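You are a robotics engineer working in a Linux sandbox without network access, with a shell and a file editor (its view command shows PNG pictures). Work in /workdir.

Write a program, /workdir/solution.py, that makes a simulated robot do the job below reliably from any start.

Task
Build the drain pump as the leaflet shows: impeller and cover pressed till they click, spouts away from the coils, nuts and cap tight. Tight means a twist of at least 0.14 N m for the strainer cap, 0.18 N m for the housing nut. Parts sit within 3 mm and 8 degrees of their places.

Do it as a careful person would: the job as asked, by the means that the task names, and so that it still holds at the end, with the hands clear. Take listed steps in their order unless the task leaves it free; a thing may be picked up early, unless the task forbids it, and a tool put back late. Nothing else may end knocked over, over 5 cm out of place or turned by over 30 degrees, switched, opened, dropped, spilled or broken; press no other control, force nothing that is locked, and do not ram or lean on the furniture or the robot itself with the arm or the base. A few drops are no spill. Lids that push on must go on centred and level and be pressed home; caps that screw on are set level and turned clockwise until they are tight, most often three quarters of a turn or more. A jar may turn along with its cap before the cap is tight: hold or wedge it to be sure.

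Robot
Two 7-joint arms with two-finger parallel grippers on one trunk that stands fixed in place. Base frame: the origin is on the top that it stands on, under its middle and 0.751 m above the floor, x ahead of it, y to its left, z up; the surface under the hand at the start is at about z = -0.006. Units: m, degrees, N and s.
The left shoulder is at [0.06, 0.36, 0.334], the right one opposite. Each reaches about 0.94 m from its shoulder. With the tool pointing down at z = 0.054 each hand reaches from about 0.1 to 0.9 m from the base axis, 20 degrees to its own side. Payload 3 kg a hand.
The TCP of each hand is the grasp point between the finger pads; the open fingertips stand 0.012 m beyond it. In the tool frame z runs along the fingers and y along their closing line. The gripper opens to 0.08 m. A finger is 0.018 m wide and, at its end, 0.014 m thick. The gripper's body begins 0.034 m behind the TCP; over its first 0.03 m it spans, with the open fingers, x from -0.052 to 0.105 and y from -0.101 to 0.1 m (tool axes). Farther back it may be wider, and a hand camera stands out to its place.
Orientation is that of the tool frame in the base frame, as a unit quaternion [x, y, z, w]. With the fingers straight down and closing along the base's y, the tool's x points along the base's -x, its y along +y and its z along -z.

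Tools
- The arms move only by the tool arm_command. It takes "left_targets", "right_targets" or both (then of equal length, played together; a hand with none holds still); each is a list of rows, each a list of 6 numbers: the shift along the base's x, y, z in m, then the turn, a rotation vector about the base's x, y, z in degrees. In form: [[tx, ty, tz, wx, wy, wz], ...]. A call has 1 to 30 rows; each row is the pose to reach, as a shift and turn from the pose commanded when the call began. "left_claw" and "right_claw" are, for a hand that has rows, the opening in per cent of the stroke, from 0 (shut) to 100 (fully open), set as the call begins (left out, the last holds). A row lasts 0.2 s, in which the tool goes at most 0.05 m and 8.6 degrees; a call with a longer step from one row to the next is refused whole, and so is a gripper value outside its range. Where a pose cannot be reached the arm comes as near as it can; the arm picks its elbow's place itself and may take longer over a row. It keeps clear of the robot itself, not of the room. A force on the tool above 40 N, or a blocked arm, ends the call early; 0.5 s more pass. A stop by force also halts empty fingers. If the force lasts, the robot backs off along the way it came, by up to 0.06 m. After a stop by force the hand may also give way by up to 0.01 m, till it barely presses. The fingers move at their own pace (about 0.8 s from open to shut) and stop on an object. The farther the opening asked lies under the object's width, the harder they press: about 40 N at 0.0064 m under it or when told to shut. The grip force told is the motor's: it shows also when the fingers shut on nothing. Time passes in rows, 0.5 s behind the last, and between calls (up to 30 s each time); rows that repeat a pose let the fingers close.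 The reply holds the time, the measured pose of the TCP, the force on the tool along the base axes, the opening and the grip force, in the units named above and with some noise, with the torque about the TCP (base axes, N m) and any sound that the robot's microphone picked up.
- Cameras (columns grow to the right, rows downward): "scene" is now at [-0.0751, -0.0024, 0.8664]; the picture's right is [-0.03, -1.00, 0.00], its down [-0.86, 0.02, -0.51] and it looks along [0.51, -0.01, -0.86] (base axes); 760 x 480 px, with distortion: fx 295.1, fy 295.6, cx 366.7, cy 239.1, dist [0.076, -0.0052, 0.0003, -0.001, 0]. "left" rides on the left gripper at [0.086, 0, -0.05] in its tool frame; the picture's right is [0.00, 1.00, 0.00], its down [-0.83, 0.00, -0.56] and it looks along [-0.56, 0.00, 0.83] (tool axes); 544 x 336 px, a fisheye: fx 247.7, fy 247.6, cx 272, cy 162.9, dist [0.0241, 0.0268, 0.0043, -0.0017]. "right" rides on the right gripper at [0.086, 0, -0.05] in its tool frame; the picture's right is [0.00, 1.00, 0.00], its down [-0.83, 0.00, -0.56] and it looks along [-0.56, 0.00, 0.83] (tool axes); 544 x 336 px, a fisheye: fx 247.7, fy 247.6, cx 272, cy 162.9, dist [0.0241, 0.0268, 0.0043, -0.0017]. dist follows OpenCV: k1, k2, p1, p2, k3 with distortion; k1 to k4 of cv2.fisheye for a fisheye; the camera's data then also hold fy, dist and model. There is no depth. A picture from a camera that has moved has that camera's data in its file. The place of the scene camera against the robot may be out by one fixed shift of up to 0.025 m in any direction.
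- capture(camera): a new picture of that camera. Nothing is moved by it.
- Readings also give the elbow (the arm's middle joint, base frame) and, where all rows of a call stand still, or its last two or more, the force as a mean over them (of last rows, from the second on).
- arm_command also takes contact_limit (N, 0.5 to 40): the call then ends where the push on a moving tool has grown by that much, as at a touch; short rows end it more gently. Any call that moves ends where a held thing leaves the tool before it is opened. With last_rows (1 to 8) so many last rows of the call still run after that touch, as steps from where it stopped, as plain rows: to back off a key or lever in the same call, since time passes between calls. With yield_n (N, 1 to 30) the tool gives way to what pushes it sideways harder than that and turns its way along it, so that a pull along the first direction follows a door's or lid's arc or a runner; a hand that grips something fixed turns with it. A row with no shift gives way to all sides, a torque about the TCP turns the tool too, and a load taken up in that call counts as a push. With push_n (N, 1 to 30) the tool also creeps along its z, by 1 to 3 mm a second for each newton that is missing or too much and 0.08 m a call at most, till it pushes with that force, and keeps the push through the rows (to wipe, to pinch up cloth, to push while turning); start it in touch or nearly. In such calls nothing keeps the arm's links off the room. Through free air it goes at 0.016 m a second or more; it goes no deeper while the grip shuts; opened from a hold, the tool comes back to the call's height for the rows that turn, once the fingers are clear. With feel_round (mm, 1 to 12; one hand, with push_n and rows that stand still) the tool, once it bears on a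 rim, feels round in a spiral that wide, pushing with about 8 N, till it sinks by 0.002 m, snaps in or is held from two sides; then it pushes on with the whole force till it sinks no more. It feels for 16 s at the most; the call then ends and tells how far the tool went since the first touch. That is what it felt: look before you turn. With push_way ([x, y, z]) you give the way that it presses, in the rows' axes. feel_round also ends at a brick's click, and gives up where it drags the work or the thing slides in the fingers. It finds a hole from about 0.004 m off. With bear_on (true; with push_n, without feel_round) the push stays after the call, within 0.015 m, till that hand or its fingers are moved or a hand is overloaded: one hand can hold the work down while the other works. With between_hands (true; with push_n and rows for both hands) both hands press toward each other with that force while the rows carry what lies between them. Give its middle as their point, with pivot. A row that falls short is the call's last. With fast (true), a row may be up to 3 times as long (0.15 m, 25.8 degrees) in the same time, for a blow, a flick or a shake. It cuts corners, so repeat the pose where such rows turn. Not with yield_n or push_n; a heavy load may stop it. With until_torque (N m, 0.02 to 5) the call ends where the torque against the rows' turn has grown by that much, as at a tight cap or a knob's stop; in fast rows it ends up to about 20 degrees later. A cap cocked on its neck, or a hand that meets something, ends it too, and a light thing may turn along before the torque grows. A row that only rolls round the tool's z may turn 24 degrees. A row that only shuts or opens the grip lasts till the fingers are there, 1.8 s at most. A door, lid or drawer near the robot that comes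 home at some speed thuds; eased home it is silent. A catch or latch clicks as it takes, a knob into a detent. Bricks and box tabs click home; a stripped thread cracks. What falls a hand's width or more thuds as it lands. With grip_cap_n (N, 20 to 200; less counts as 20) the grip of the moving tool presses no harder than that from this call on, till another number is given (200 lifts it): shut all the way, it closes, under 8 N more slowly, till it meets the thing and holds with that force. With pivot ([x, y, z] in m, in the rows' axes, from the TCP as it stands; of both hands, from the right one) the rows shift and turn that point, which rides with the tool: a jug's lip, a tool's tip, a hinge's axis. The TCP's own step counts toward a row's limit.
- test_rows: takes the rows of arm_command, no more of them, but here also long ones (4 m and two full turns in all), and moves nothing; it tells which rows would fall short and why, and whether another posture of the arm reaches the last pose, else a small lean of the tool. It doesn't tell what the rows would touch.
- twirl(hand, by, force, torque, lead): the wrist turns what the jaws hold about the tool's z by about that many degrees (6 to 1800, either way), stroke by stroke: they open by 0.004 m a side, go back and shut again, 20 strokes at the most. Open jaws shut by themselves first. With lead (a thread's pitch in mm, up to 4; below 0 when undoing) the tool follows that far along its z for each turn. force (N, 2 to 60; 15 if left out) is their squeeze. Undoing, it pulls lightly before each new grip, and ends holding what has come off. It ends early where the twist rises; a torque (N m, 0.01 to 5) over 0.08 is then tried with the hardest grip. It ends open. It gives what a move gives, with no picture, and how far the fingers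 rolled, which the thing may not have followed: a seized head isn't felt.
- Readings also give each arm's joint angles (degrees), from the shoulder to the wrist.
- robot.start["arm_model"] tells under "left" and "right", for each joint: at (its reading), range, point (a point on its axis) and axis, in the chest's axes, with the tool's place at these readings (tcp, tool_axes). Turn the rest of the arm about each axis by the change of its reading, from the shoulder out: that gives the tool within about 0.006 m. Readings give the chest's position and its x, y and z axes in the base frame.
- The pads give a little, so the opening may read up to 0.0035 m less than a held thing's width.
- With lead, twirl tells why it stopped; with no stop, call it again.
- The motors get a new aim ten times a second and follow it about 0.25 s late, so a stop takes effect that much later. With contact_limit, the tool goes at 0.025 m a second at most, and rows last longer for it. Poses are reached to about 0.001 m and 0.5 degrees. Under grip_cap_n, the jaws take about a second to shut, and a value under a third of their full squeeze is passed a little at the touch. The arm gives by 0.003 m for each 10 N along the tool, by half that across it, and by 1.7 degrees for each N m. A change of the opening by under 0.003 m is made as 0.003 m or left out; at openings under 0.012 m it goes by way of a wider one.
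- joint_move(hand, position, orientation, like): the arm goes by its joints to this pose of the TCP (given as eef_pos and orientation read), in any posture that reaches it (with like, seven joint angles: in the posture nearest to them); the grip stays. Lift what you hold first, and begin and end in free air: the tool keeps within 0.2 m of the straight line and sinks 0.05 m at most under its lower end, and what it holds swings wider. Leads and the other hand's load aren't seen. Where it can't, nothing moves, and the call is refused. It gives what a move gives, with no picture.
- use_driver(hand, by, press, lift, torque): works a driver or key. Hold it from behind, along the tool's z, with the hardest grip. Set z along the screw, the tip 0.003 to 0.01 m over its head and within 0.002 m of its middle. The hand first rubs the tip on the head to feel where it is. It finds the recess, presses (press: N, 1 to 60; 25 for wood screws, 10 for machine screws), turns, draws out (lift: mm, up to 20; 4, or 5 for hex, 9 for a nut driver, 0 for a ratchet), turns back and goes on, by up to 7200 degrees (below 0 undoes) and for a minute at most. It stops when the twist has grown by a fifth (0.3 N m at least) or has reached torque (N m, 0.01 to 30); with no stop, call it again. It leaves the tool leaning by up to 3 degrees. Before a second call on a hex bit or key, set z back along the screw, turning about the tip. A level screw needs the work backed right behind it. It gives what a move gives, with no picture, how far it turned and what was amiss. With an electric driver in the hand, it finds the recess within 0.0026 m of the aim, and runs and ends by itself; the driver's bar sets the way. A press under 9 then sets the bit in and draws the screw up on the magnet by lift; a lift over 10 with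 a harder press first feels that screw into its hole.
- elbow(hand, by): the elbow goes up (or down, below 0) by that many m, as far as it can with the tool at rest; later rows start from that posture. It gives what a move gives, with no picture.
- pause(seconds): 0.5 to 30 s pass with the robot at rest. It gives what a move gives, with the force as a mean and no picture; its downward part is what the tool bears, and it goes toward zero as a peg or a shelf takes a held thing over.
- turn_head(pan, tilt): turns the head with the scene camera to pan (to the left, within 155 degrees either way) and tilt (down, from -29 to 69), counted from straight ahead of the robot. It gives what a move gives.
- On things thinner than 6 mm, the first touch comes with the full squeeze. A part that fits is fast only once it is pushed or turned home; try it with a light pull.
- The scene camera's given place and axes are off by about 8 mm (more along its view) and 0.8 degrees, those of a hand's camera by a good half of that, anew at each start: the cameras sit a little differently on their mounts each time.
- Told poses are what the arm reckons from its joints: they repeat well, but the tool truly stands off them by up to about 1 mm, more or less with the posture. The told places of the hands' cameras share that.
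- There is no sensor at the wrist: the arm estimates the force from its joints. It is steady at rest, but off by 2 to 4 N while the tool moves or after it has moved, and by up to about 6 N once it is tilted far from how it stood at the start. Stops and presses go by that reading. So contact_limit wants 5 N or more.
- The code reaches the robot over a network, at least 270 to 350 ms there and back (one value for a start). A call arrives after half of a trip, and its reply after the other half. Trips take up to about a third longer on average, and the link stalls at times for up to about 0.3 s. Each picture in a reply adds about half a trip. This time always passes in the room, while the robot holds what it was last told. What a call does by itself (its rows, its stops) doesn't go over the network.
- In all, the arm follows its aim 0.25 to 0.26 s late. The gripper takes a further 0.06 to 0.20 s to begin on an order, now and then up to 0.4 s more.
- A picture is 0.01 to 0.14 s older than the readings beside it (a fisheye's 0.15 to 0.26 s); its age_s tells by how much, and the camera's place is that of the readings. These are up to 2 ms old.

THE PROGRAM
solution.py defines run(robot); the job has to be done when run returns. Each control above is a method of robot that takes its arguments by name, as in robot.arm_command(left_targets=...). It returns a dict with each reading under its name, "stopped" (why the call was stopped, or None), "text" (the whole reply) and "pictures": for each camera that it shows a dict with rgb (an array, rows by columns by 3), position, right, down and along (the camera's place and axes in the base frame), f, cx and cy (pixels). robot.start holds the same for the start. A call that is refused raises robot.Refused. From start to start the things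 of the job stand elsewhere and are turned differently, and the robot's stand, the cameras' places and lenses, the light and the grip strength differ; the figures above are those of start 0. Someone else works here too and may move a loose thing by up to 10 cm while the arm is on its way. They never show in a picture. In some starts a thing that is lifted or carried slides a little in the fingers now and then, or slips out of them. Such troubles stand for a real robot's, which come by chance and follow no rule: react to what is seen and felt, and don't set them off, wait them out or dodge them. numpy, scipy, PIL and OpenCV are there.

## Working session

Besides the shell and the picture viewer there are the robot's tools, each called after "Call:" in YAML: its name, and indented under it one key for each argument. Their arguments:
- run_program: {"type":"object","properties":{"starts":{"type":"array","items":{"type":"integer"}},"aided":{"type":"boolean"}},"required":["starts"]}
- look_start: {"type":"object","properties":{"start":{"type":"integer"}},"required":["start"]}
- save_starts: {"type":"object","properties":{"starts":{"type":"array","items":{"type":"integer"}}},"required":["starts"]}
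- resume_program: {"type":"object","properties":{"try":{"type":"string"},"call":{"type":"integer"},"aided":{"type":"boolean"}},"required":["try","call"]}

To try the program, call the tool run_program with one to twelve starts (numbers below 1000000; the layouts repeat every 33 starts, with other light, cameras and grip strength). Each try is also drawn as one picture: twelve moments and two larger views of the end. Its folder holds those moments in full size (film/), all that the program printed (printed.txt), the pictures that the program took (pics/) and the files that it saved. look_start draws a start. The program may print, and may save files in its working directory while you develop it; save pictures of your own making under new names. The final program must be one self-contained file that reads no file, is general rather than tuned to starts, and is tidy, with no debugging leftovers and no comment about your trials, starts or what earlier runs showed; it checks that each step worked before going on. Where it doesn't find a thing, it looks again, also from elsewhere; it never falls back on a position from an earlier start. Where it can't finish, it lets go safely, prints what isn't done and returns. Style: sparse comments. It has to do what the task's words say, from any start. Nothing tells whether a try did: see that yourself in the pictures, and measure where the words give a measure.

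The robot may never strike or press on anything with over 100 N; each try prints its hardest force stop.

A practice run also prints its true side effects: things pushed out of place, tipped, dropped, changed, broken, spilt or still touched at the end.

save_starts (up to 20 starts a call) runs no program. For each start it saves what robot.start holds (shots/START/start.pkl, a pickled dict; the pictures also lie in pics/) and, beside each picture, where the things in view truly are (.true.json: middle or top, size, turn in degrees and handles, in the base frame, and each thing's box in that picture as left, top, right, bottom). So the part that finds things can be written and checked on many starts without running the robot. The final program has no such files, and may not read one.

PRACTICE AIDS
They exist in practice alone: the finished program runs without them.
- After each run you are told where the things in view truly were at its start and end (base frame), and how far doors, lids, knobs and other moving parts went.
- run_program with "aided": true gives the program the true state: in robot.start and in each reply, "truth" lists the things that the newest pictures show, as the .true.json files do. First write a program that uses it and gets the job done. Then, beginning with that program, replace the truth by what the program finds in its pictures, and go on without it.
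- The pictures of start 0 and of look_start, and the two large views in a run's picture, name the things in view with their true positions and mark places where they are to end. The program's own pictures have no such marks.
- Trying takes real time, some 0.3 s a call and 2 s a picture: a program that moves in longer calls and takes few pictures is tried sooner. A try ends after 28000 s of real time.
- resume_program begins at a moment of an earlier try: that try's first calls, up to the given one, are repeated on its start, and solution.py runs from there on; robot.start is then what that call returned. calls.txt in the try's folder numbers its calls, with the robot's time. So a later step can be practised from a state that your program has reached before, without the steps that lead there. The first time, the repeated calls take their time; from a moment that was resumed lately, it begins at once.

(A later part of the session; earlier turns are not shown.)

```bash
            if norm(''','''        for other, place in view.screens(others, shape):
            if norm(''')
s=s.replace('''    def screens(self, others):
        """All that may hide something in this view, as pairs of shape and pose."""
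        return [(shape, self.tool @ pose) for shape, pose in self.in_hand] + list(others)
''','''    def screens(self, others, sought=None):
        """All that may hide something in this view, as pairs of shape and pose."""
        return [(shape, self.tool @ pose) for shape, pose in self.in_hand if shape is not sought] + list(others)
''')
open(p,'w').write(s)
E
cat > src/i_scout.py <<'E'
# ---------------------------------------------------------------- keeping track of things

COPPER = (-0.7, 0.8, 0.06)
SURE, LIKELY, SEEN = 0.6, 0.45, 0.36


class Scout:
    """Finds the things on the table and measures where they are."""

    def __init__(self, cell):
        self.cell, self.mosaic = cell, None

    def explore(self):
        cell = self.cell
        rises = {f"{arm.side}_targets": [[0, 0, max(0.35 - arm.pose[2, 3], 0) * k / 4, 0, 0, 0] for k in range(1, 5)]
                 for arm in cell.arms}
        cell.call("arm_command", **rises)
        for arm in sorted(cell.arms, key=lambda arm: arm.posture[0]):
            arm.travel(PARKED)
        for offset in (0, 15, -12):
            views = self.survey(offset)
            self.find_leaflet(views)
            if self.find_pump(views) and all(self.calibrate(arm, views) for arm in self.by_readiness()):
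                cell.table = cell.pump.pose[2, 3]
                self.take_stock(views)
                cell.headroom = 0
                return
        raise Trouble("the motor was not found")

    def by_readiness(self):
        return sorted(self.cell.arms, key=lambda arm: arm.parked)

    def survey(self, offset):
        return [view for arm in self.by_readiness() for view in arm.survey(offset)]

    def find_leaflet(self, views):
        mosaic = Mosaic(views, self.cell.table + 6 * MM)
        rise = np.clip(np.gradient(mosaic.tone[..., 0], axis=0), -0.05, 0.05) * (mosaic.points[..., 0] > 0.3)
        for pose in mosaic.oblongs(rise, np.array([0.004, 0.21]), 0.03, np.arange(-25, 26), 1):
            self.cell.leaflet = Thing(LEAFLET, pose)

    def find_pump(self, views):
        cell, pump = self.cell, self.cell.pump
        others, attitudes = cell.things([pump]), [turn(Z, a) for a in range(0, 360, 6)]
        for spot in Mosaic(views, cell.table + 0.04, others).spots(COPPER, 0.04, 6):
            merit, pose = identify(best_views(views, spot, 1), pump.shape, attitudes, np.r_[spot[:2], cell.table],
                                   0.04, others)
            if merit > LIKELY:
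                pump.pose = placed(turn(Z, heading(pose[:3, 0])), pose[:3, 3])
                return True
        return False

    def calibrate(self, arm, views):
        """Measures, on the motor, where a camera truly sits on its hand."""
        pump, camera = self.cell.pump, arm.camera
        middle, others = apply(pump.pose, MOTOR.middle), self.cell.things([pump])
        views = best_views([view for view in views if view.camera is camera], middle, 4)
        views += arm.look_round(middle, 0.21, 6, turning=1)
        for search in (20, 5):
            mount, pose = camera.mount, pump.pose

            def scenery(x):
                camera.mount, pump.pose = stepped(mount, x[:6] * POSE_UNITS), stepped(pose, x[6:] * POSE_UNITS)
                return [(view, MOTOR, pump.pose, others) for view in views]

            sights = adjust(scenery, (6, 6, 6, 0.5, 0.5, 0.5, 5, 5, 5, 0.01, 0.01, 3), search)[1]
        if support(sights) < LIKELY:
            camera.mount = camera.told
        return support(sights) >= LIKELY

    def take_stock(self, views):
        """Finds the boards and all loose parts anew."""
        cell = self.cell
        cell.boards = []
        for part in cell.loose:
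            part.pose = None
        self.mosaic = Mosaic(views, cell.table + BOARD_HEIGHT, cell.things())
        wood = np.clip(self.mosaic.tone[..., 1], 0, 0.3) * self.mosaic.top
        for pose in self.mosaic.oblongs(wood, HOUSING_BOARD.high[:2], 0.02, np.arange(-90, 90, 3), 2):
            pose[2, 3], near = cell.table, best_views(views, pose[:3, 3], 4)
            merit, pose, shape = best((*refine(near, shape, pose @ turn(Z, a), FLAT_ON_TABLE, cell.things()), shape)
                                      for shape, a in ((HOUSING_BOARD, 0), (ROTOR_BOARD, 0), (ROTOR_BOARD, 180)))
            cell.boards.append(Thing(shape, pose))
        for part in sorted(cell.loose, key=lambda part: -part.radius / 40 - 3 * abs(part.tone[1])):
            part.pose = next(self.candidates(part, views), None)

    def candidates(self, part, views):
        """Poses at which the views seem to show a part: the clear ones first."""
        cell, doubtful = self.cell, []
        others = cell.things([part])
        mosaic = Mosaic(views, cell.table + 4 * MM + min(part.shape.middle[2], 0.016), others)
        for spot in mosaic.spots(part.tone, part.radius * MM, 12):
            near = best_views(views, spot, 3)
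            found = self.recognise(part, near, np.r_[spot[:2], cell.table], 0.008 + part.shape.reach / 4, SURE)
            if found[0] > SURE:
                yield found[1]
            elif found[0] > SEEN:
                doubtful.append(found)
        yield from (pose for _, pose in sorted(doubtful, key=lambda found: -found[0])[:3])

    def recognise(self, part, views, spot, radius, enough):
        found = 0, None
        for attitudes in part.attitudes():
            if views and found[0] < enough:
                merit, pose = identify(views, part.shape, attitudes, spot, radius, self.cell.things([part]))
                found = best([found, (merit - 0.02 * (tilt(pose) > 45), pose)])
        return found

    def look_at(self, point, distance, count):
        """Views of a point, by the arm that is best placed for it."""
        def awkwardness(arm):
            return abs(norm((point - arm.chain.shoulder)[:2]) - 0.4) + 0.2 * arm.parked

        views = []
        for arm in sorted(self.cell.arms, key=awkwardness):
            views += arm.look_round(point, distance, count) if len(views) < 2 else []
        return views

    def inspect(self, part, pose):
        """Looks closely at where a part should be; if it is there, measures its pose."""
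        part.pose, middle = pose, apply(pose, part.shape.middle)
        foot = max(apply(pose, part.shape.points)[:, 2].min() - BOARD_HEIGHT, self.cell.table)
        merit, pose = self.recognise(part, self.look_at(middle, 0.15 + 0.6 * part.shape.reach, 3),
                                     np.r_[middle[:2], foot], 0.01, 0.55 + 0.45 * (part.shape.reach < 0.025))
        part.pose = self.settled(part, pose) if merit > LIKELY else None
        return part.pose is not None

    def settled(self, part, pose):
        """A measured pose, levelled if the part stands on even ground, and freed of a round part's spin."""
        middle, axis = apply(pose, part.shape.middle), pose[:3, 2]
        if not part.topples and axis[2] < 0:
            axis = -axis
        if angle(axis, Z) < (2 if self.level_under(part.shape, pose) is None else 7):
            axis = Z
        if part.period:
            pose = swing(pose[:3, 2], axis) @ pose
        else:
            pose = turn(Z, heading(axis)) @ turn(Y, angle(axis, Z))
        return placed(pose, middle) @ shift(*-part.shape.middle)

    def level_under(self, shape, pose, margin=0.0):
        """The height of the ground under a shape, or None if an edge runs under it."""
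        points = apply(pose, shape.points)
        for flat, place in self.cell.things():
            if is_flat(flat.corners[0]):
                local = apply(inverse(place), points)
                outside = np.maximum(local - flat.high, flat.low - local)[:, :2].max(1)
                if outside.min() < margin:
                    return apply(place, flat.corners[0])[:, 2].max() if outside.max() < -margin else None
        return self.cell.table

    def locate(self, part):
        """Measures a part where it was last seen, or else looks round there, or else all over the table."""
        last = part.pose
        if last is not None:
            if self.inspect(part, last):
                return
            views = self.look_at(np.r_[last[:2, 3], self.cell.table], 0.33, 3)
            if any(self.inspect(part, pose) for pose in self.candidates(part, views)):
                return
        for offset in (8, -8):
            views = self.survey(offset)
            self.track_pump(best_views(views, self.cell.pump.pose[:3, 3], 3))
            self.take_stock(views)
            rivals = {other: other.pose for other in self.cell.loose if other.radius < 20 and other is not part}
            for other in rivals:
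                other.pose = None
            poses = [part.pose] * (part.pose is not None) + list(self.candidates(part, views))
            for other, pose in rivals.items():
                other.pose = pose
            if any(self.inspect(part, pose) for pose in poses):
                return
        raise Trouble("it was not found")

    def track_pump(self, views):
        """Measures the pump in some views, and searches for it if it is not where it was."""
        cell, pump = self.cell, self.cell.pump
        for _ in range(3):
            merit, pose = refine(views, pump.shape, pump.pose, FLAT_ON_TABLE, cell.things([pump]), 8)
            if merit > SEEN:
                pump.pose = pose
                return
            if self.find_pump(self.look_at(pump.pose[:3, 3], 0.38, 3)) or self.find_pump(self.survey(0)):
                pump.pose[2, 3] = cell.table
            views = self.look_at(apply(pump.pose, pump.shape.middle), 0.24, 2)
        raise Trouble("the pump was not found")


E
cat > src/j_plan.py <<'E'
# ---------------------------------------------------------------- planning

APPROACH, HOVER = 0.045, 0.028
OPEN_BY, RELEASE_BY = 14 * MM, 9 * MM


@dataclasses.dataclass
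class Pick:
    cost: float
    arm: Arm = None
    grasp: np.ndarray = None
    width: float = 0.0
    posture: np.ndarray = None


@dataclasses.dataclass
class Load:
    part: Part
    pose: np.ndarray
    width: float
    seen: np.ndarray = None


def cheapest(options):
    return min(options, key=lambda option: option[0], default=(np.inf, None, None))


class Planner:
    """Chooses arms and grasps for one part, with all other things where they are now."""

    def __init__(self, scout, part):
        self.scout, self.cell, self.part, self.known = scout, scout.cell, part, {}

    def seats(self):
        """Poses at which the part may be let go on the pump, each with the height from which it is lowered."""
        part, taken = self.part, [other.place for other in self.cell.fitted if other.shape is self.part.shape]
        return [(self.cell.pump.pose @ seat, (part.entry - part.release) * MM + HOVER)
                for place in part.places if place not in taken for seat in part.seats(place, part.release)]

    def delivery(self, arm, grasp, width, goals):
        """The cost, first posture and goal of the best way to lower the part with a grasp."""
        options = []
        for goal in goals:
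            pose = goal[0] @ grasp
            key = arm.side, width, (pose.round(4) + 0).tobytes()
            if key not in self.known and pose[2, 2] < -0.55:
                self.known[key] = arm.access(pose, goal[1] * Z, width + RELEASE_BY, [self.part])
            options.append((*self.known.get(key, NO_WAY), goal))
        return cheapest(options)

    def transfer(self, pose, goals, limit=np.inf):
        """The best pick of the part at a pose by which one arm can take it to one of the goals."""
        pick, grasps = Pick(limit), self.part.grasps(pose)
        ignore = [] if pose is self.part.pose else [self.part]
        for arm in self.scout.by_readiness():
            if min(norm((goal[:3, 3] - arm.chain.shoulder)[:2]) for goal, _ in goals) > 0.9:
                continue
            for cost, grasp, width in grasps:
                cost += 0.4 * arm.parked
                if cost + 1.5 > pick.cost:
                    break
                tool = pose @ grasp
                for way in (Z, unit(Z - tool[:3, 2])):
                    reaching, posture = arm.access(tool, APPROACH * way, width + OPEN_BY, ignore)
                    if posture is not None or tool[2, 2] < -0.9:
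                        break
                if cost + reaching + 0.7 < pick.cost:
                    cost += reaching + self.delivery(arm, grasp, width, goals)[0]
                    if cost < pick.cost:
                        pick = Pick(cost, arm, grasp, width, posture)
        return pick

    def clearings(self):
        """Even, free spots on the table, those with most room and in easy reach of both arms first."""
        cell, mosaic, shape = self.cell, self.scout.mosaic, self.part.shape
        points = mosaic.points[::6, ::6][(mosaic.mean(mosaic.top, 0.09) > 0.99)[::6, ::6]]
        points[:, 2] = cell.table + 0.015
        radius = norm(shape.points[:, :2]).max()
        upright = np.concatenate(outlines(cell.things([self.part]), flat=False))
        room = cdist(points[:, :2], upright[upright[:, 2] < 0.2, :2]).min(1) - radius
        stretch = np.max([np.abs(norm((points - arm.chain.shoulder)[:, :2]) - 0.48) for arm in cell.arms], axis=0)
        merit = np.minimum(room, 0.07) - 0.4 * np.maximum(stretch, 0.1)
        merit[(room < 0.015) | ~mosaic.seen[tuple(mosaic.cells(points).T)]] = -np.inf
        disc, spots = Shape(Drum(radius / MM, 0, 1)), []
        for k in np.argsort(-merit)[:np.isfinite(merit).sum()]:
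            if all(norm(spot - points[k]) > 0.06 for spot in spots):
                level = self.scout.level_under(disc, shift(*points[k]), 5 * MM)
                if level is not None:
                    spots.append(points[k])
                    yield [(shift(*points[k, :2], level) @ turn(Z, yaw), APPROACH)
                           for yaw in range(0, 360, 30 if self.part.keyed else 15)]

    def next_move(self):
        """A pick and its goals: on the pump if one grasp serves, else where the part can be taken better."""
        part, seats = self.part, self.seats()
        direct = self.transfer(part.pose, seats)
        if direct.cost < 7.5:
            return direct, None
        for goals in itertools.islice(self.clearings(), 5):
            limit = min(direct.cost - 2, 7.5)
            if part.keyed:
                goals = [goal for goal in goals if self.transfer(goal[0], seats, limit).arm]
            elif not self.transfer(goals[0][0], seats, limit).arm:
                continue
            pick = self.transfer(part.pose, goals, direct.cost) if goals else Pick(np.inf)
            if pick.arm:
                return pick, goals
        if direct.arm:
            return direct, None
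        raise Trouble("no arm can take it")

    def push(self, point, gap, avoid=None):
        """The arm, first posture and tool pose to press down on a point with the fingertips."""
        found = np.inf, None, None, None
        for lean, arm in itertools.product((0, 12, -12, 20, -20, 28, -28, 40), self.cell.arms):
            cost = (lean / 25) ** 2 + 0.6 * arm.parked
            for yaw in range(0, 360, 15) if cost + 1 < found[0] else ():
                pose = shift(*point) @ hand_pose(heading(self.cell.pump.pose[:3, 0]) + yaw, lean)
                pose = pose @ shift(np.sign(lean) * PAD_HALF * MM, 0, -PAD_TIP * MM)
                if avoid is None or abs(pose[:3, 1] @ avoid) < 0.6:
                    effort, posture = arm.access(shift(z=2 * MM) @ pose, APPROACH * Z, gap, [self.part])
                    found = cheapest([found, (cost + effort, arm, posture, pose)])
        if found[1] is None:
            raise Trouble("no arm can press it")
        return found[1:]

    def stroke(self, point, gap):
        """The arm, first posture and angle of the longest clockwise stroke about an upright axis through a point."""
        cell, options = self.cell, []
        outward = (point - cell.pump.pose[:3, 3])[:2]
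        beside_neck = norm(outward) > 0.03
        yaws = heading(outward) + np.arange(35, -36, -5) if beside_neck else np.arange(480, 0, -10)
        poses = [shift(*point) @ hand_pose(yaw) for yaw in yaws]
        free = cell.arms[0].hand_room(poses, gap, ignore=[self.part, cell.pump]) > 3 * MM
        for arm, k in itertools.product(cell.arms, np.flatnonzero(free[:-3])):
            postures, sense = arm.chain.postures(poses[k]), arm.chain.signs[6]
            end = arm.chain.high[6] if sense > 0 else arm.chain.low[6]
            clear = min(yaws[k] - yaws[k + np.r_[free[k:], False].argmin() - 1], 120)
            angles = np.minimum(np.abs(end - postures[:, 6]) - 10, clear)
            costs = arm.strain(postures) + 0.5 * arm.parked + 250 / np.maximum(angles, 1)
            options += [(costs[i], arm, postures[i], angles[i]) for i in np.argsort(costs)[:9:4] if costs[i] < 20]
        for _, arm, posture, stroke in sorted(options, key=lambda option: option[0]):
            swept = posture + np.outer(np.linspace(0, stroke * arm.chain.signs[6], 7), np.eye(7)[6])
            track = arm.chain.follow(posture, [shift(z=z) @ arm.chain.tool(posture) for z in (0.015, 0.03)])
            if track is not None and arm.link_room(np.r_[swept, track]).min() > 0:
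                return arm, track[-1], stroke
        raise Trouble("no arm can turn it")


E
cat > src/k_fit.py <<'E'
# ---------------------------------------------------------------- assembling

TOUCH = 6
DOWN = [0, 0, -1]
IN_HAND = (2, 0.5, 2, 0.7, 3, 0.7)


class Fitter:
    """Puts the parts on the motor, one after the other."""

    def __init__(self, robot):
        self.cell = Cell(robot)
        self.scout = Scout(self.cell)

    def install(self, part):
        cell, placed_once = self.cell, False
        for _ in range(8):
            try:
                if not (placed_once and self.rests(part)):
                    snaps, placed_once = cell.snaps, False
                    arm = self.fetch(part)
                    self.insert(arm, part)
                    placed_once = True
                    if not self.rests(part):
                        raise Trouble("it does not sit in its place")
                self.fasten(part, snaps)
                break
            except Trouble as trouble:
                print(f"{part.name}: {trouble}")
                self.recover()
        else:
            raise Trouble(f"the {part.name} could not be fitted")
        yaw = 0 if part.keyed else heading((inverse(cell.pump.pose) @ part.pose)[:3, 0])
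        cell.pump.shape = cell.pump.shape.joined(part.shape, part.seats(part.place, part.home)[0] @ turn(Z, yaw))
        cell.loose.remove(part)
        cell.fitted.append(part)

    def fetch(self, part):
        """Returns an arm that holds the part in a way fit for the pump."""
        for _ in range(4):
            self.scout.locate(part)
            pick, goals = Planner(self.scout, part).next_move()
            self.take(part, pick)
            if goals is None:
                return pick.arm
            self.set_down(pick.arm, goals)
        raise Trouble("it could not be brought into reach")

    def take(self, part, pick):
        arm, others = pick.arm, self.cell.things([part])
        arm.grip(pick.width + OPEN_BY, grip_cap_n=200)
        arm.travel(pick.posture)
        above = arm.pose
        merit, pose = refine([arm.look()], part.shape, part.pose, (2, 2, 0.01, 0.01, 0.01, 0.01), others, 4)
        if merit < SEEN or norm(difference(pose, part.pose)[:3]) > 3 * MM:
            raise Trouble("it is no longer where it was")
        if arm.glide(pose @ pick.grasp, 0.005, contact_limit=TOUCH + 2)["stopped"]:
            raise Trouble("the hand met something on its way to it")
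        arm.grip(0)
        held = inverse(pick.grasp)
        held[[0, 2], 3] = (inverse(arm.pose) @ pose)[[0, 2], 3]
        merit, seen = refine([view := arm.look()], part.shape, view.tool @ held, (1, 1, 1, 1, 1, 1), others, 3)
        if abs(arm.gap - pick.width) > 4.5 * MM or merit < SEEN:
            raise Trouble("the fingers did not close on it properly")
        arm.load, part.pose = Load(part, held, pick.width), None
        arm.load.seen = self.see_load(arm, view, held, 3)[1]
        if arm.glide(above, 0.01)["stopped"]:
            raise Trouble("lifting it was stopped")

    def see_load(self, arm, view, held, search):
        shape, others = arm.load.part.shape, self.cell.things()
        step, sights = adjust(lambda x: [(view, shape, view.tool @ stepped(held, x * POSE_UNITS), others)],
                              IN_HAND, search)
        return support(sights), stepped(held, step * POSE_UNITS)

    def check_load(self, arm, view):
        """Follows a part that has slid in the fingers."""
        load = arm.load
        merit, seen = best(self.see_load(arm, view, turn(Y, lean) @ load.seen, search)
                           for lean, search in ((0, 0), (0, 14), (-8, 14), (8, 14)))
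        if merit < SEEN:
            raise Trouble("it does not sit in the fingers as it did")
        points = load.part.shape.points
        if norm(view.pixels(apply(view.tool @ seen, points)) - view.pixels(apply(view.tool @ load.seen, points))).mean() > 1:
            load.pose, load.seen = seen @ inverse(load.seen) @ load.pose, seen

    def hover(self, arm, goals, over_pump):
        """Brings the load above the best of the goals, which are asked for anew as things are seen to have moved."""
        load = arm.load
        for _ in range(4):
            _, posture, goal = Planner(self.scout, load.part).delivery(arm, inverse(load.pose), load.width, goals())
            if posture is None:
                raise Trouble("its place is out of reach with this grasp")
            arm.travel(posture)
            view, before = arm.look(), self.cell.pump.pose
            self.check_load(arm, view)
            if over_pump:
                self.scout.track_pump([view])
            tool = self.cell.pump.pose @ inverse(before) @ goal[0] @ inverse(load.pose)
            error = difference(arm.pose, shift(z=goal[1]) @ tool)
            if norm(error[:3]) < 5 * MM and norm(error[3:]) < 4:
                return tool
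        raise Trouble("it could not be lined up")

    def let_go(self, arm, rise):
        part = arm.load.part
        part.pose, opening, arm.load = arm.pose @ arm.load.pose, arm.load.width + RELEASE_BY, None
        arm.grip(opening)
        arm.glide(shift(z=rise) @ arm.pose, 0.01)

    def set_down(self, arm, goals):
        tool = self.hover(arm, lambda: goals, False)
        arm.glide(shift(z=-MM) @ tool, 0.005, contact_limit=TOUCH)
        self.let_go(arm, APPROACH)

    def insert(self, arm, part):
        tool = self.hover(arm, Planner(self.scout, part).seats, True)
        foot = (inverse(self.cell.pump.pose) @ tool @ arm.load.pose)[:2, 3] / MM
        part.place = min(part.places, key=lambda place: norm(foot - place))
        depth = (part.entry - part.release) * MM
        for above in (0.012, 0.004):
            if arm.glide(shift(z=depth + above) @ tool, 0.005, contact_limit=TOUCH)["stopped"]:
                raise Trouble("it was stopped above its place")
        arm.glide(tool, 0.004, contact_limit=TOUCH)
        for _ in range(3):
            if arm.pose[2, 3] < tool[2, 3] + 2.5 * MM or not arm.holds():
                break
            arm.rows(np.zeros((2, 6)), push_n=TOUCH, push_way=DOWN, feel_round=3)
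            arm.glide(shift(z=min(tool[2, 3] - arm.pose[2, 3], 0)) @ arm.pose, 0.004, contact_limit=TOUCH)
        if arm.pose[2, 3] > tool[2, 3] + depth / 2:
            raise Trouble("it did not go into its place")
        self.let_go(arm, depth + HOVER)

    def height_off(self, part, arm=None):
        """Looks at the part on the pump: how far it is above its home in mm, or None if it is not there."""
        cell, seat = self.cell, part.seats(part.place, part.home)[0]
        part.pose = cell.pump.pose @ seat
        top = apply(part.pose, part.shape.high * Z)
        views = (arm.look_round if arm else self.scout.look_at)(top, 0.17, 2)
        self.scout.track_pump(views)
        part.pose, others = cell.pump.pose @ seat, cell.things([part])
        moves = shifts(2 * MM, np.arange(-2, 12) * MM)
        spins = [0] if part.keyed else range(0, part.period or 1, 10)
        pose = best(sweep(views, part.shape, part.pose @ turn(Z, spin), moves, others) for spin in spins)[1]
        merit, pose = refine(views, part.shape, pose, (2, 2, 2, 3, 3, 3), others)
        off = (apply(pose, part.shape.middle) - apply(part.pose, part.shape.middle)) / MM
        if merit < SEEN:
            return None
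        part.pose = pose
        return off[2] if norm(off[:2]) < 4 and tilt(pose) < 12 else None

    def rests(self, part):
        return self.height_off(part) is not None

    def fasten(self, part, snaps):
        """Presses or screws the part home, and checks that it is."""
        cell = self.cell
        height = (inverse(cell.pump.pose) @ part.pose)[2, 3] / MM - part.home
        if part.twist:
            self.screw(part)
        elif part.clicks:
            self.press(part, (15, 23, 30), snaps)
        elif part.shape is SEAL:
            self.press(part, (10,), avoid=self.press(part, (10,)))
        elif height > 1.5:
            self.press(part, (10,))
        else:
            return
        height = self.height_off(part)
        if height is None or height > 2 or part.clicks and cell.snaps == snaps:
            raise Trouble("it is not home")

    def press(self, part, forces, snaps=None, avoid=None):
        """Presses on the part's top, harder and harder till it clicks; returns the fingers' closing line."""
        cell = self.cell
        top = apply(cell.pump.pose, np.r_[part.place, part.home] * MM + part.shape.high * Z)
        arm, posture, pose = Planner(self.scout, part).push(top, part.push_gap * MM, avoid)
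        arm.grip(part.push_gap * MM)
        arm.travel(posture)
        above = arm.pose
        arm.glide(shift(z=0.014) @ pose, 0.005, contact_limit=TOUCH)
        arm.glide(pose, 0.004, contact_limit=TOUCH)
        if arm.pose[2, 3] > pose[2, 3] + 0.012:
            raise Trouble("the fingers met something above it")
        for force in forces:
            arm.rows(np.zeros((8, 6)), push_n=force, push_way=DOWN)
            if cell.snaps != snaps:
                break
        arm.glide(above, 0.01)
        return pose[:3, 1]

    def screw(self, part):
        """Turns the part clockwise, stroke by stroke, till it has twice withstood the twist asked for."""
        cell, opening = self.cell, part.grips[0][1] * MM + RELEASE_BY
        point = np.r_[part.place, part.home + 27] * MM
        arm = Planner(self.scout, part).stroke(apply(cell.pump.pose, point), opening)[0]
        if arm.parked:
            self.height_off(part, arm)
        arm, posture, stroke = Planner(self.scout, part).stroke(apply(cell.pump.pose, point), opening)
        arm.grip(opening)
        arm.travel(posture)
        above = arm.pose
        start = placed(above, apply(cell.pump.pose, point))
        for height in (0.008, 0):
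            if arm.glide(shift(z=height) @ start, 0.005, contact_limit=TOUCH)["stopped"]:
                raise Trouble("the fingers did not get round it")
        held = 0
        for _ in range(int(360 * (9 / part.pitch + 1) / stroke)):
            turning = min(stroke, 20) if held else stroke
            shares = np.linspace(0, 1, int(turning / (7 if held else 12)) + 2)
            step = np.array([0, 0, -part.pitch * MM * turning / 360, 0, 0, -turning])
            arm.rows(np.outer(shares, step), 0, until_torque=0.45)
            if arm.gap < opening - 0.015:
                raise Trouble("it is not between the fingers")
            twist = arm.reading("ft_torque")[2]
            arm.grip(opening)
            held = held + 1 if twist - arm.reading("ft_torque")[2] > part.twist + 0.02 else 0
            if held == 2:
                arm.glide(placed(arm.pose, above[:3, 3]), 0.01)
                return
            back = difference(arm.pose, start)
            arm.rows(np.outer(np.linspace(0, 1, int(norm(back[3:]) / 22) + 2)[1:], back))
        raise Trouble("it did not get tight")

    def recover(self):
        """Frees the hands after a step went wrong: what they still hold is set down on the table."""
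        for arm in self.cell.arms:
            with contextlib.suppress(Trouble):
                if arm.load and not arm.holds():
                    part, pose = arm.load.part, arm.pose @ arm.load.pose
                    part.pose, arm.load = placed(pose, np.r_[pose[:2, 3], self.cell.table]), None
                if not arm.load and arm.reading("gripper_force") > 5:
                    arm.grip(arm.gap + RELEASE_BY)
                arm.back_off()
                if arm.load:
                    self.unload(arm)

    def unload(self, arm):
        load, planner = arm.load, Planner(self.scout, arm.load.part)
        for goals in itertools.islice(planner.clearings(), 12):
            if planner.delivery(arm, inverse(load.pose), load.width, goals)[1] is not None:
                return self.set_down(arm, goals)


def run(robot):
    fitter = Fitter(robot)
    cell = fitter.cell
    try:
        fitter.scout.explore()
        for part in list(cell.loose):
            fitter.install(part)
    except Trouble as trouble:
        print(f"Stopped: {trouble}. Not done: {', '.join(part.name for part in cell.loose)}.")
    for arm in cell.arms:
        with contextlib.suppress(Trouble):
            arm.travel(PARKED)
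E
python3 - <<'E'
p='/workdir/src/g_arm.py'; s=open(p).read()
s=s.replace('''    def facing(self''','''    def holds(self):
        return self.gap > self.load.width - 5 * MM

    def back_off(self):
        """Rises till the hand and its load are clear of the things round them."""
        for _ in range(5):
            if self.hand_room(self.pose, self.gap, self.load)[0] < TRAVEL_ROOM:
                self.glide(shift(z=0.015) @ self.pose, 0.005, contact_limit=10)

    def facing(self''')
open(p,'w').write(s)
p='/workdir/src/f_search.py'; s=open(p).read()
s=s.replace("TONE_SPREAD =","FLAT_ON_TABLE = (5, 5, 0.01, 0.01, 0.01, 3)\nTONE_SPREAD =",1)
open(p,'w').write(s)
E
cat > dev/plan_test.py <<'E'
exec(open('/workdir/dev/load.py').read()); exec(open('/workdir/dev/fake.py').read())
KEY={'rotor':'magnet rotor','bearing':'brass bearing','impeller':'white impeller','seal':'red pump seal','housing':'pump housing','nut':'housing nut','strainer':'blue strainer','cap':'strainer cap','cover':'yellow terminal cover'}
def full_truth(s):
    f=glob.glob(f'/workdir/runs/*_start{s+33}/survey.pkl')
    return pickle.load(open(f[-1],'rb'))['truth'] if f else truth(s)
def setup(s):
    st=pickle.load(open(f'/workdir/shots/{s}/start.pkl','rb')); T=full_truth(s); R=Fake(st)
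    for h in R.ch: R.set(h,PARKED)
    F=Fitter(R); c=F.cell; c.readings.update(R.r); get=lambda n:[t for t in T if t['name']==n]
    c.pump.pose=true_pose(get('pump motor')[0]); c.table=c.pump.pose[2,3]; c.headroom=0
    c.leaflet=Thing(LEAFLET,true_pose(get('pump leaflet')[0])@shift(-.0955))
    c.boards=[Thing(SH[t['name']],placed(true_pose(t),np.r_[t['centre'][:2],c.table])) for t in T if 'board' in t['name']]
    rng=np.random.default_rng(s)
    for p in c.loose:
        ts=get(KEY[p.name.split()[-1]]); k=int('second' in p.name)
        if len(ts)<=k: continue
        t=ts[k]; A=turn(Z,t['yaw'])
        if t['tilt']>45: A=turn(Z,rng.uniform(0,360))@turn(Y,90)@turn(Z,90*p.keyed)
        elif t['tilt']>3 and c.boards:
            b=min(c.boards,key=lambda b:norm(b.pose[:3,3]-t['centre'])); l=apply(inverse(b.pose),t['centre']); i=np.argmax(abs(l[:2])-b.shape.high[:2]); o=b.pose[:3,i]*np.sign(l[i]); A=turn(np.cross(Z,o),t['tilt'])@A
        p.pose=F.scout.settled(p,placed(A,t['centre'])@shift(*-p.shape.middle))
    m=Mosaic.__new__(Mosaic); r,cc=np.mgrid[-0.06:0.7:m.STEP,-0.78:0.78:m.STEP]; m.points=np.stack([r,cc,0*r],-1); m.top=(abs(cc-c.pump.pose[1,3])<.6)&(r>-.03)
    m.seen=(apply(inverse(c.leaflet.pose),m.points)[...,0]<0)&(norm(m.points-c.pump.pose[:3,3])>.06); F.scout.mosaic=m
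    return F,R
if __name__=='__main__':
  for s in map(int,sys.argv[1:]):
    F,R=setup(s); c=F.cell; out=f'{s}:'; t0=time.time()
    for p in list(c.loose):
        out+=' | '+p.name.split()[-1][:3]
        try:
            for _ in range(3):
                if p.pose is None: out+=' ?'; p.place=p.places[-1]; break
                pl=Planner(F.scout,p); pick,goals=pl.next_move(); lean=180-tilt(pick.grasp)
                out+=f' {pick.arm.side[0].upper()}{lean:.0f}:{pick.cost:.1f}'
                g=pl.delivery(pick.arm,pick.grasp,pick.width,goals or pl.seats())[2]; p.pose=g[0]
                if goals is None:
                    p.place=min(p.places,key=lambda q:norm(apply(inverse(c.pump.pose),g[0][:3,3])[:2]/MM-q)); break
                out+='>'
            pl=Planner(F.scout,p)
            if p.twist: a,q,st=pl.stroke(apply(c.pump.pose,np.r_[p.place,p.home+27]*MM),p.grips[0][1]*MM+.009); out+=f' s{a.side[0]}{st:.0f}/{a.strain(q)[0]:.1f}'
            if p.clicks or p.shape is SEAL:
                top=apply(c.pump.pose,np.r_[p.place,p.home]*MM+p.shape.high*Z); a,q,P=pl.push(top,p.push_gap*MM); out+=f' p{a.side[0]}{180-tilt(P):.0f}'
        except Trouble as e: out+=f' !!!{e}'
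        c.pump.shape=c.pump.shape.joined(p.shape,p.seats(p.place,p.home)[0]); c.loose.remove(p); c.fitted.append(p)
    print(out,round(time.time()-t0),flush=True)
E
export OMP_NUM_THREADS=1; (timeout 500 python3 dev/plan_test.py 0 1 2 > /tmp/o1 2>&1 &) ; timeout 500 python3 dev/plan_test.py 3 4 5 > /tmp/o2 2>&1; sleep 10; cat /tmp/o1 /tmp/o2
```

```text
(no output)
```

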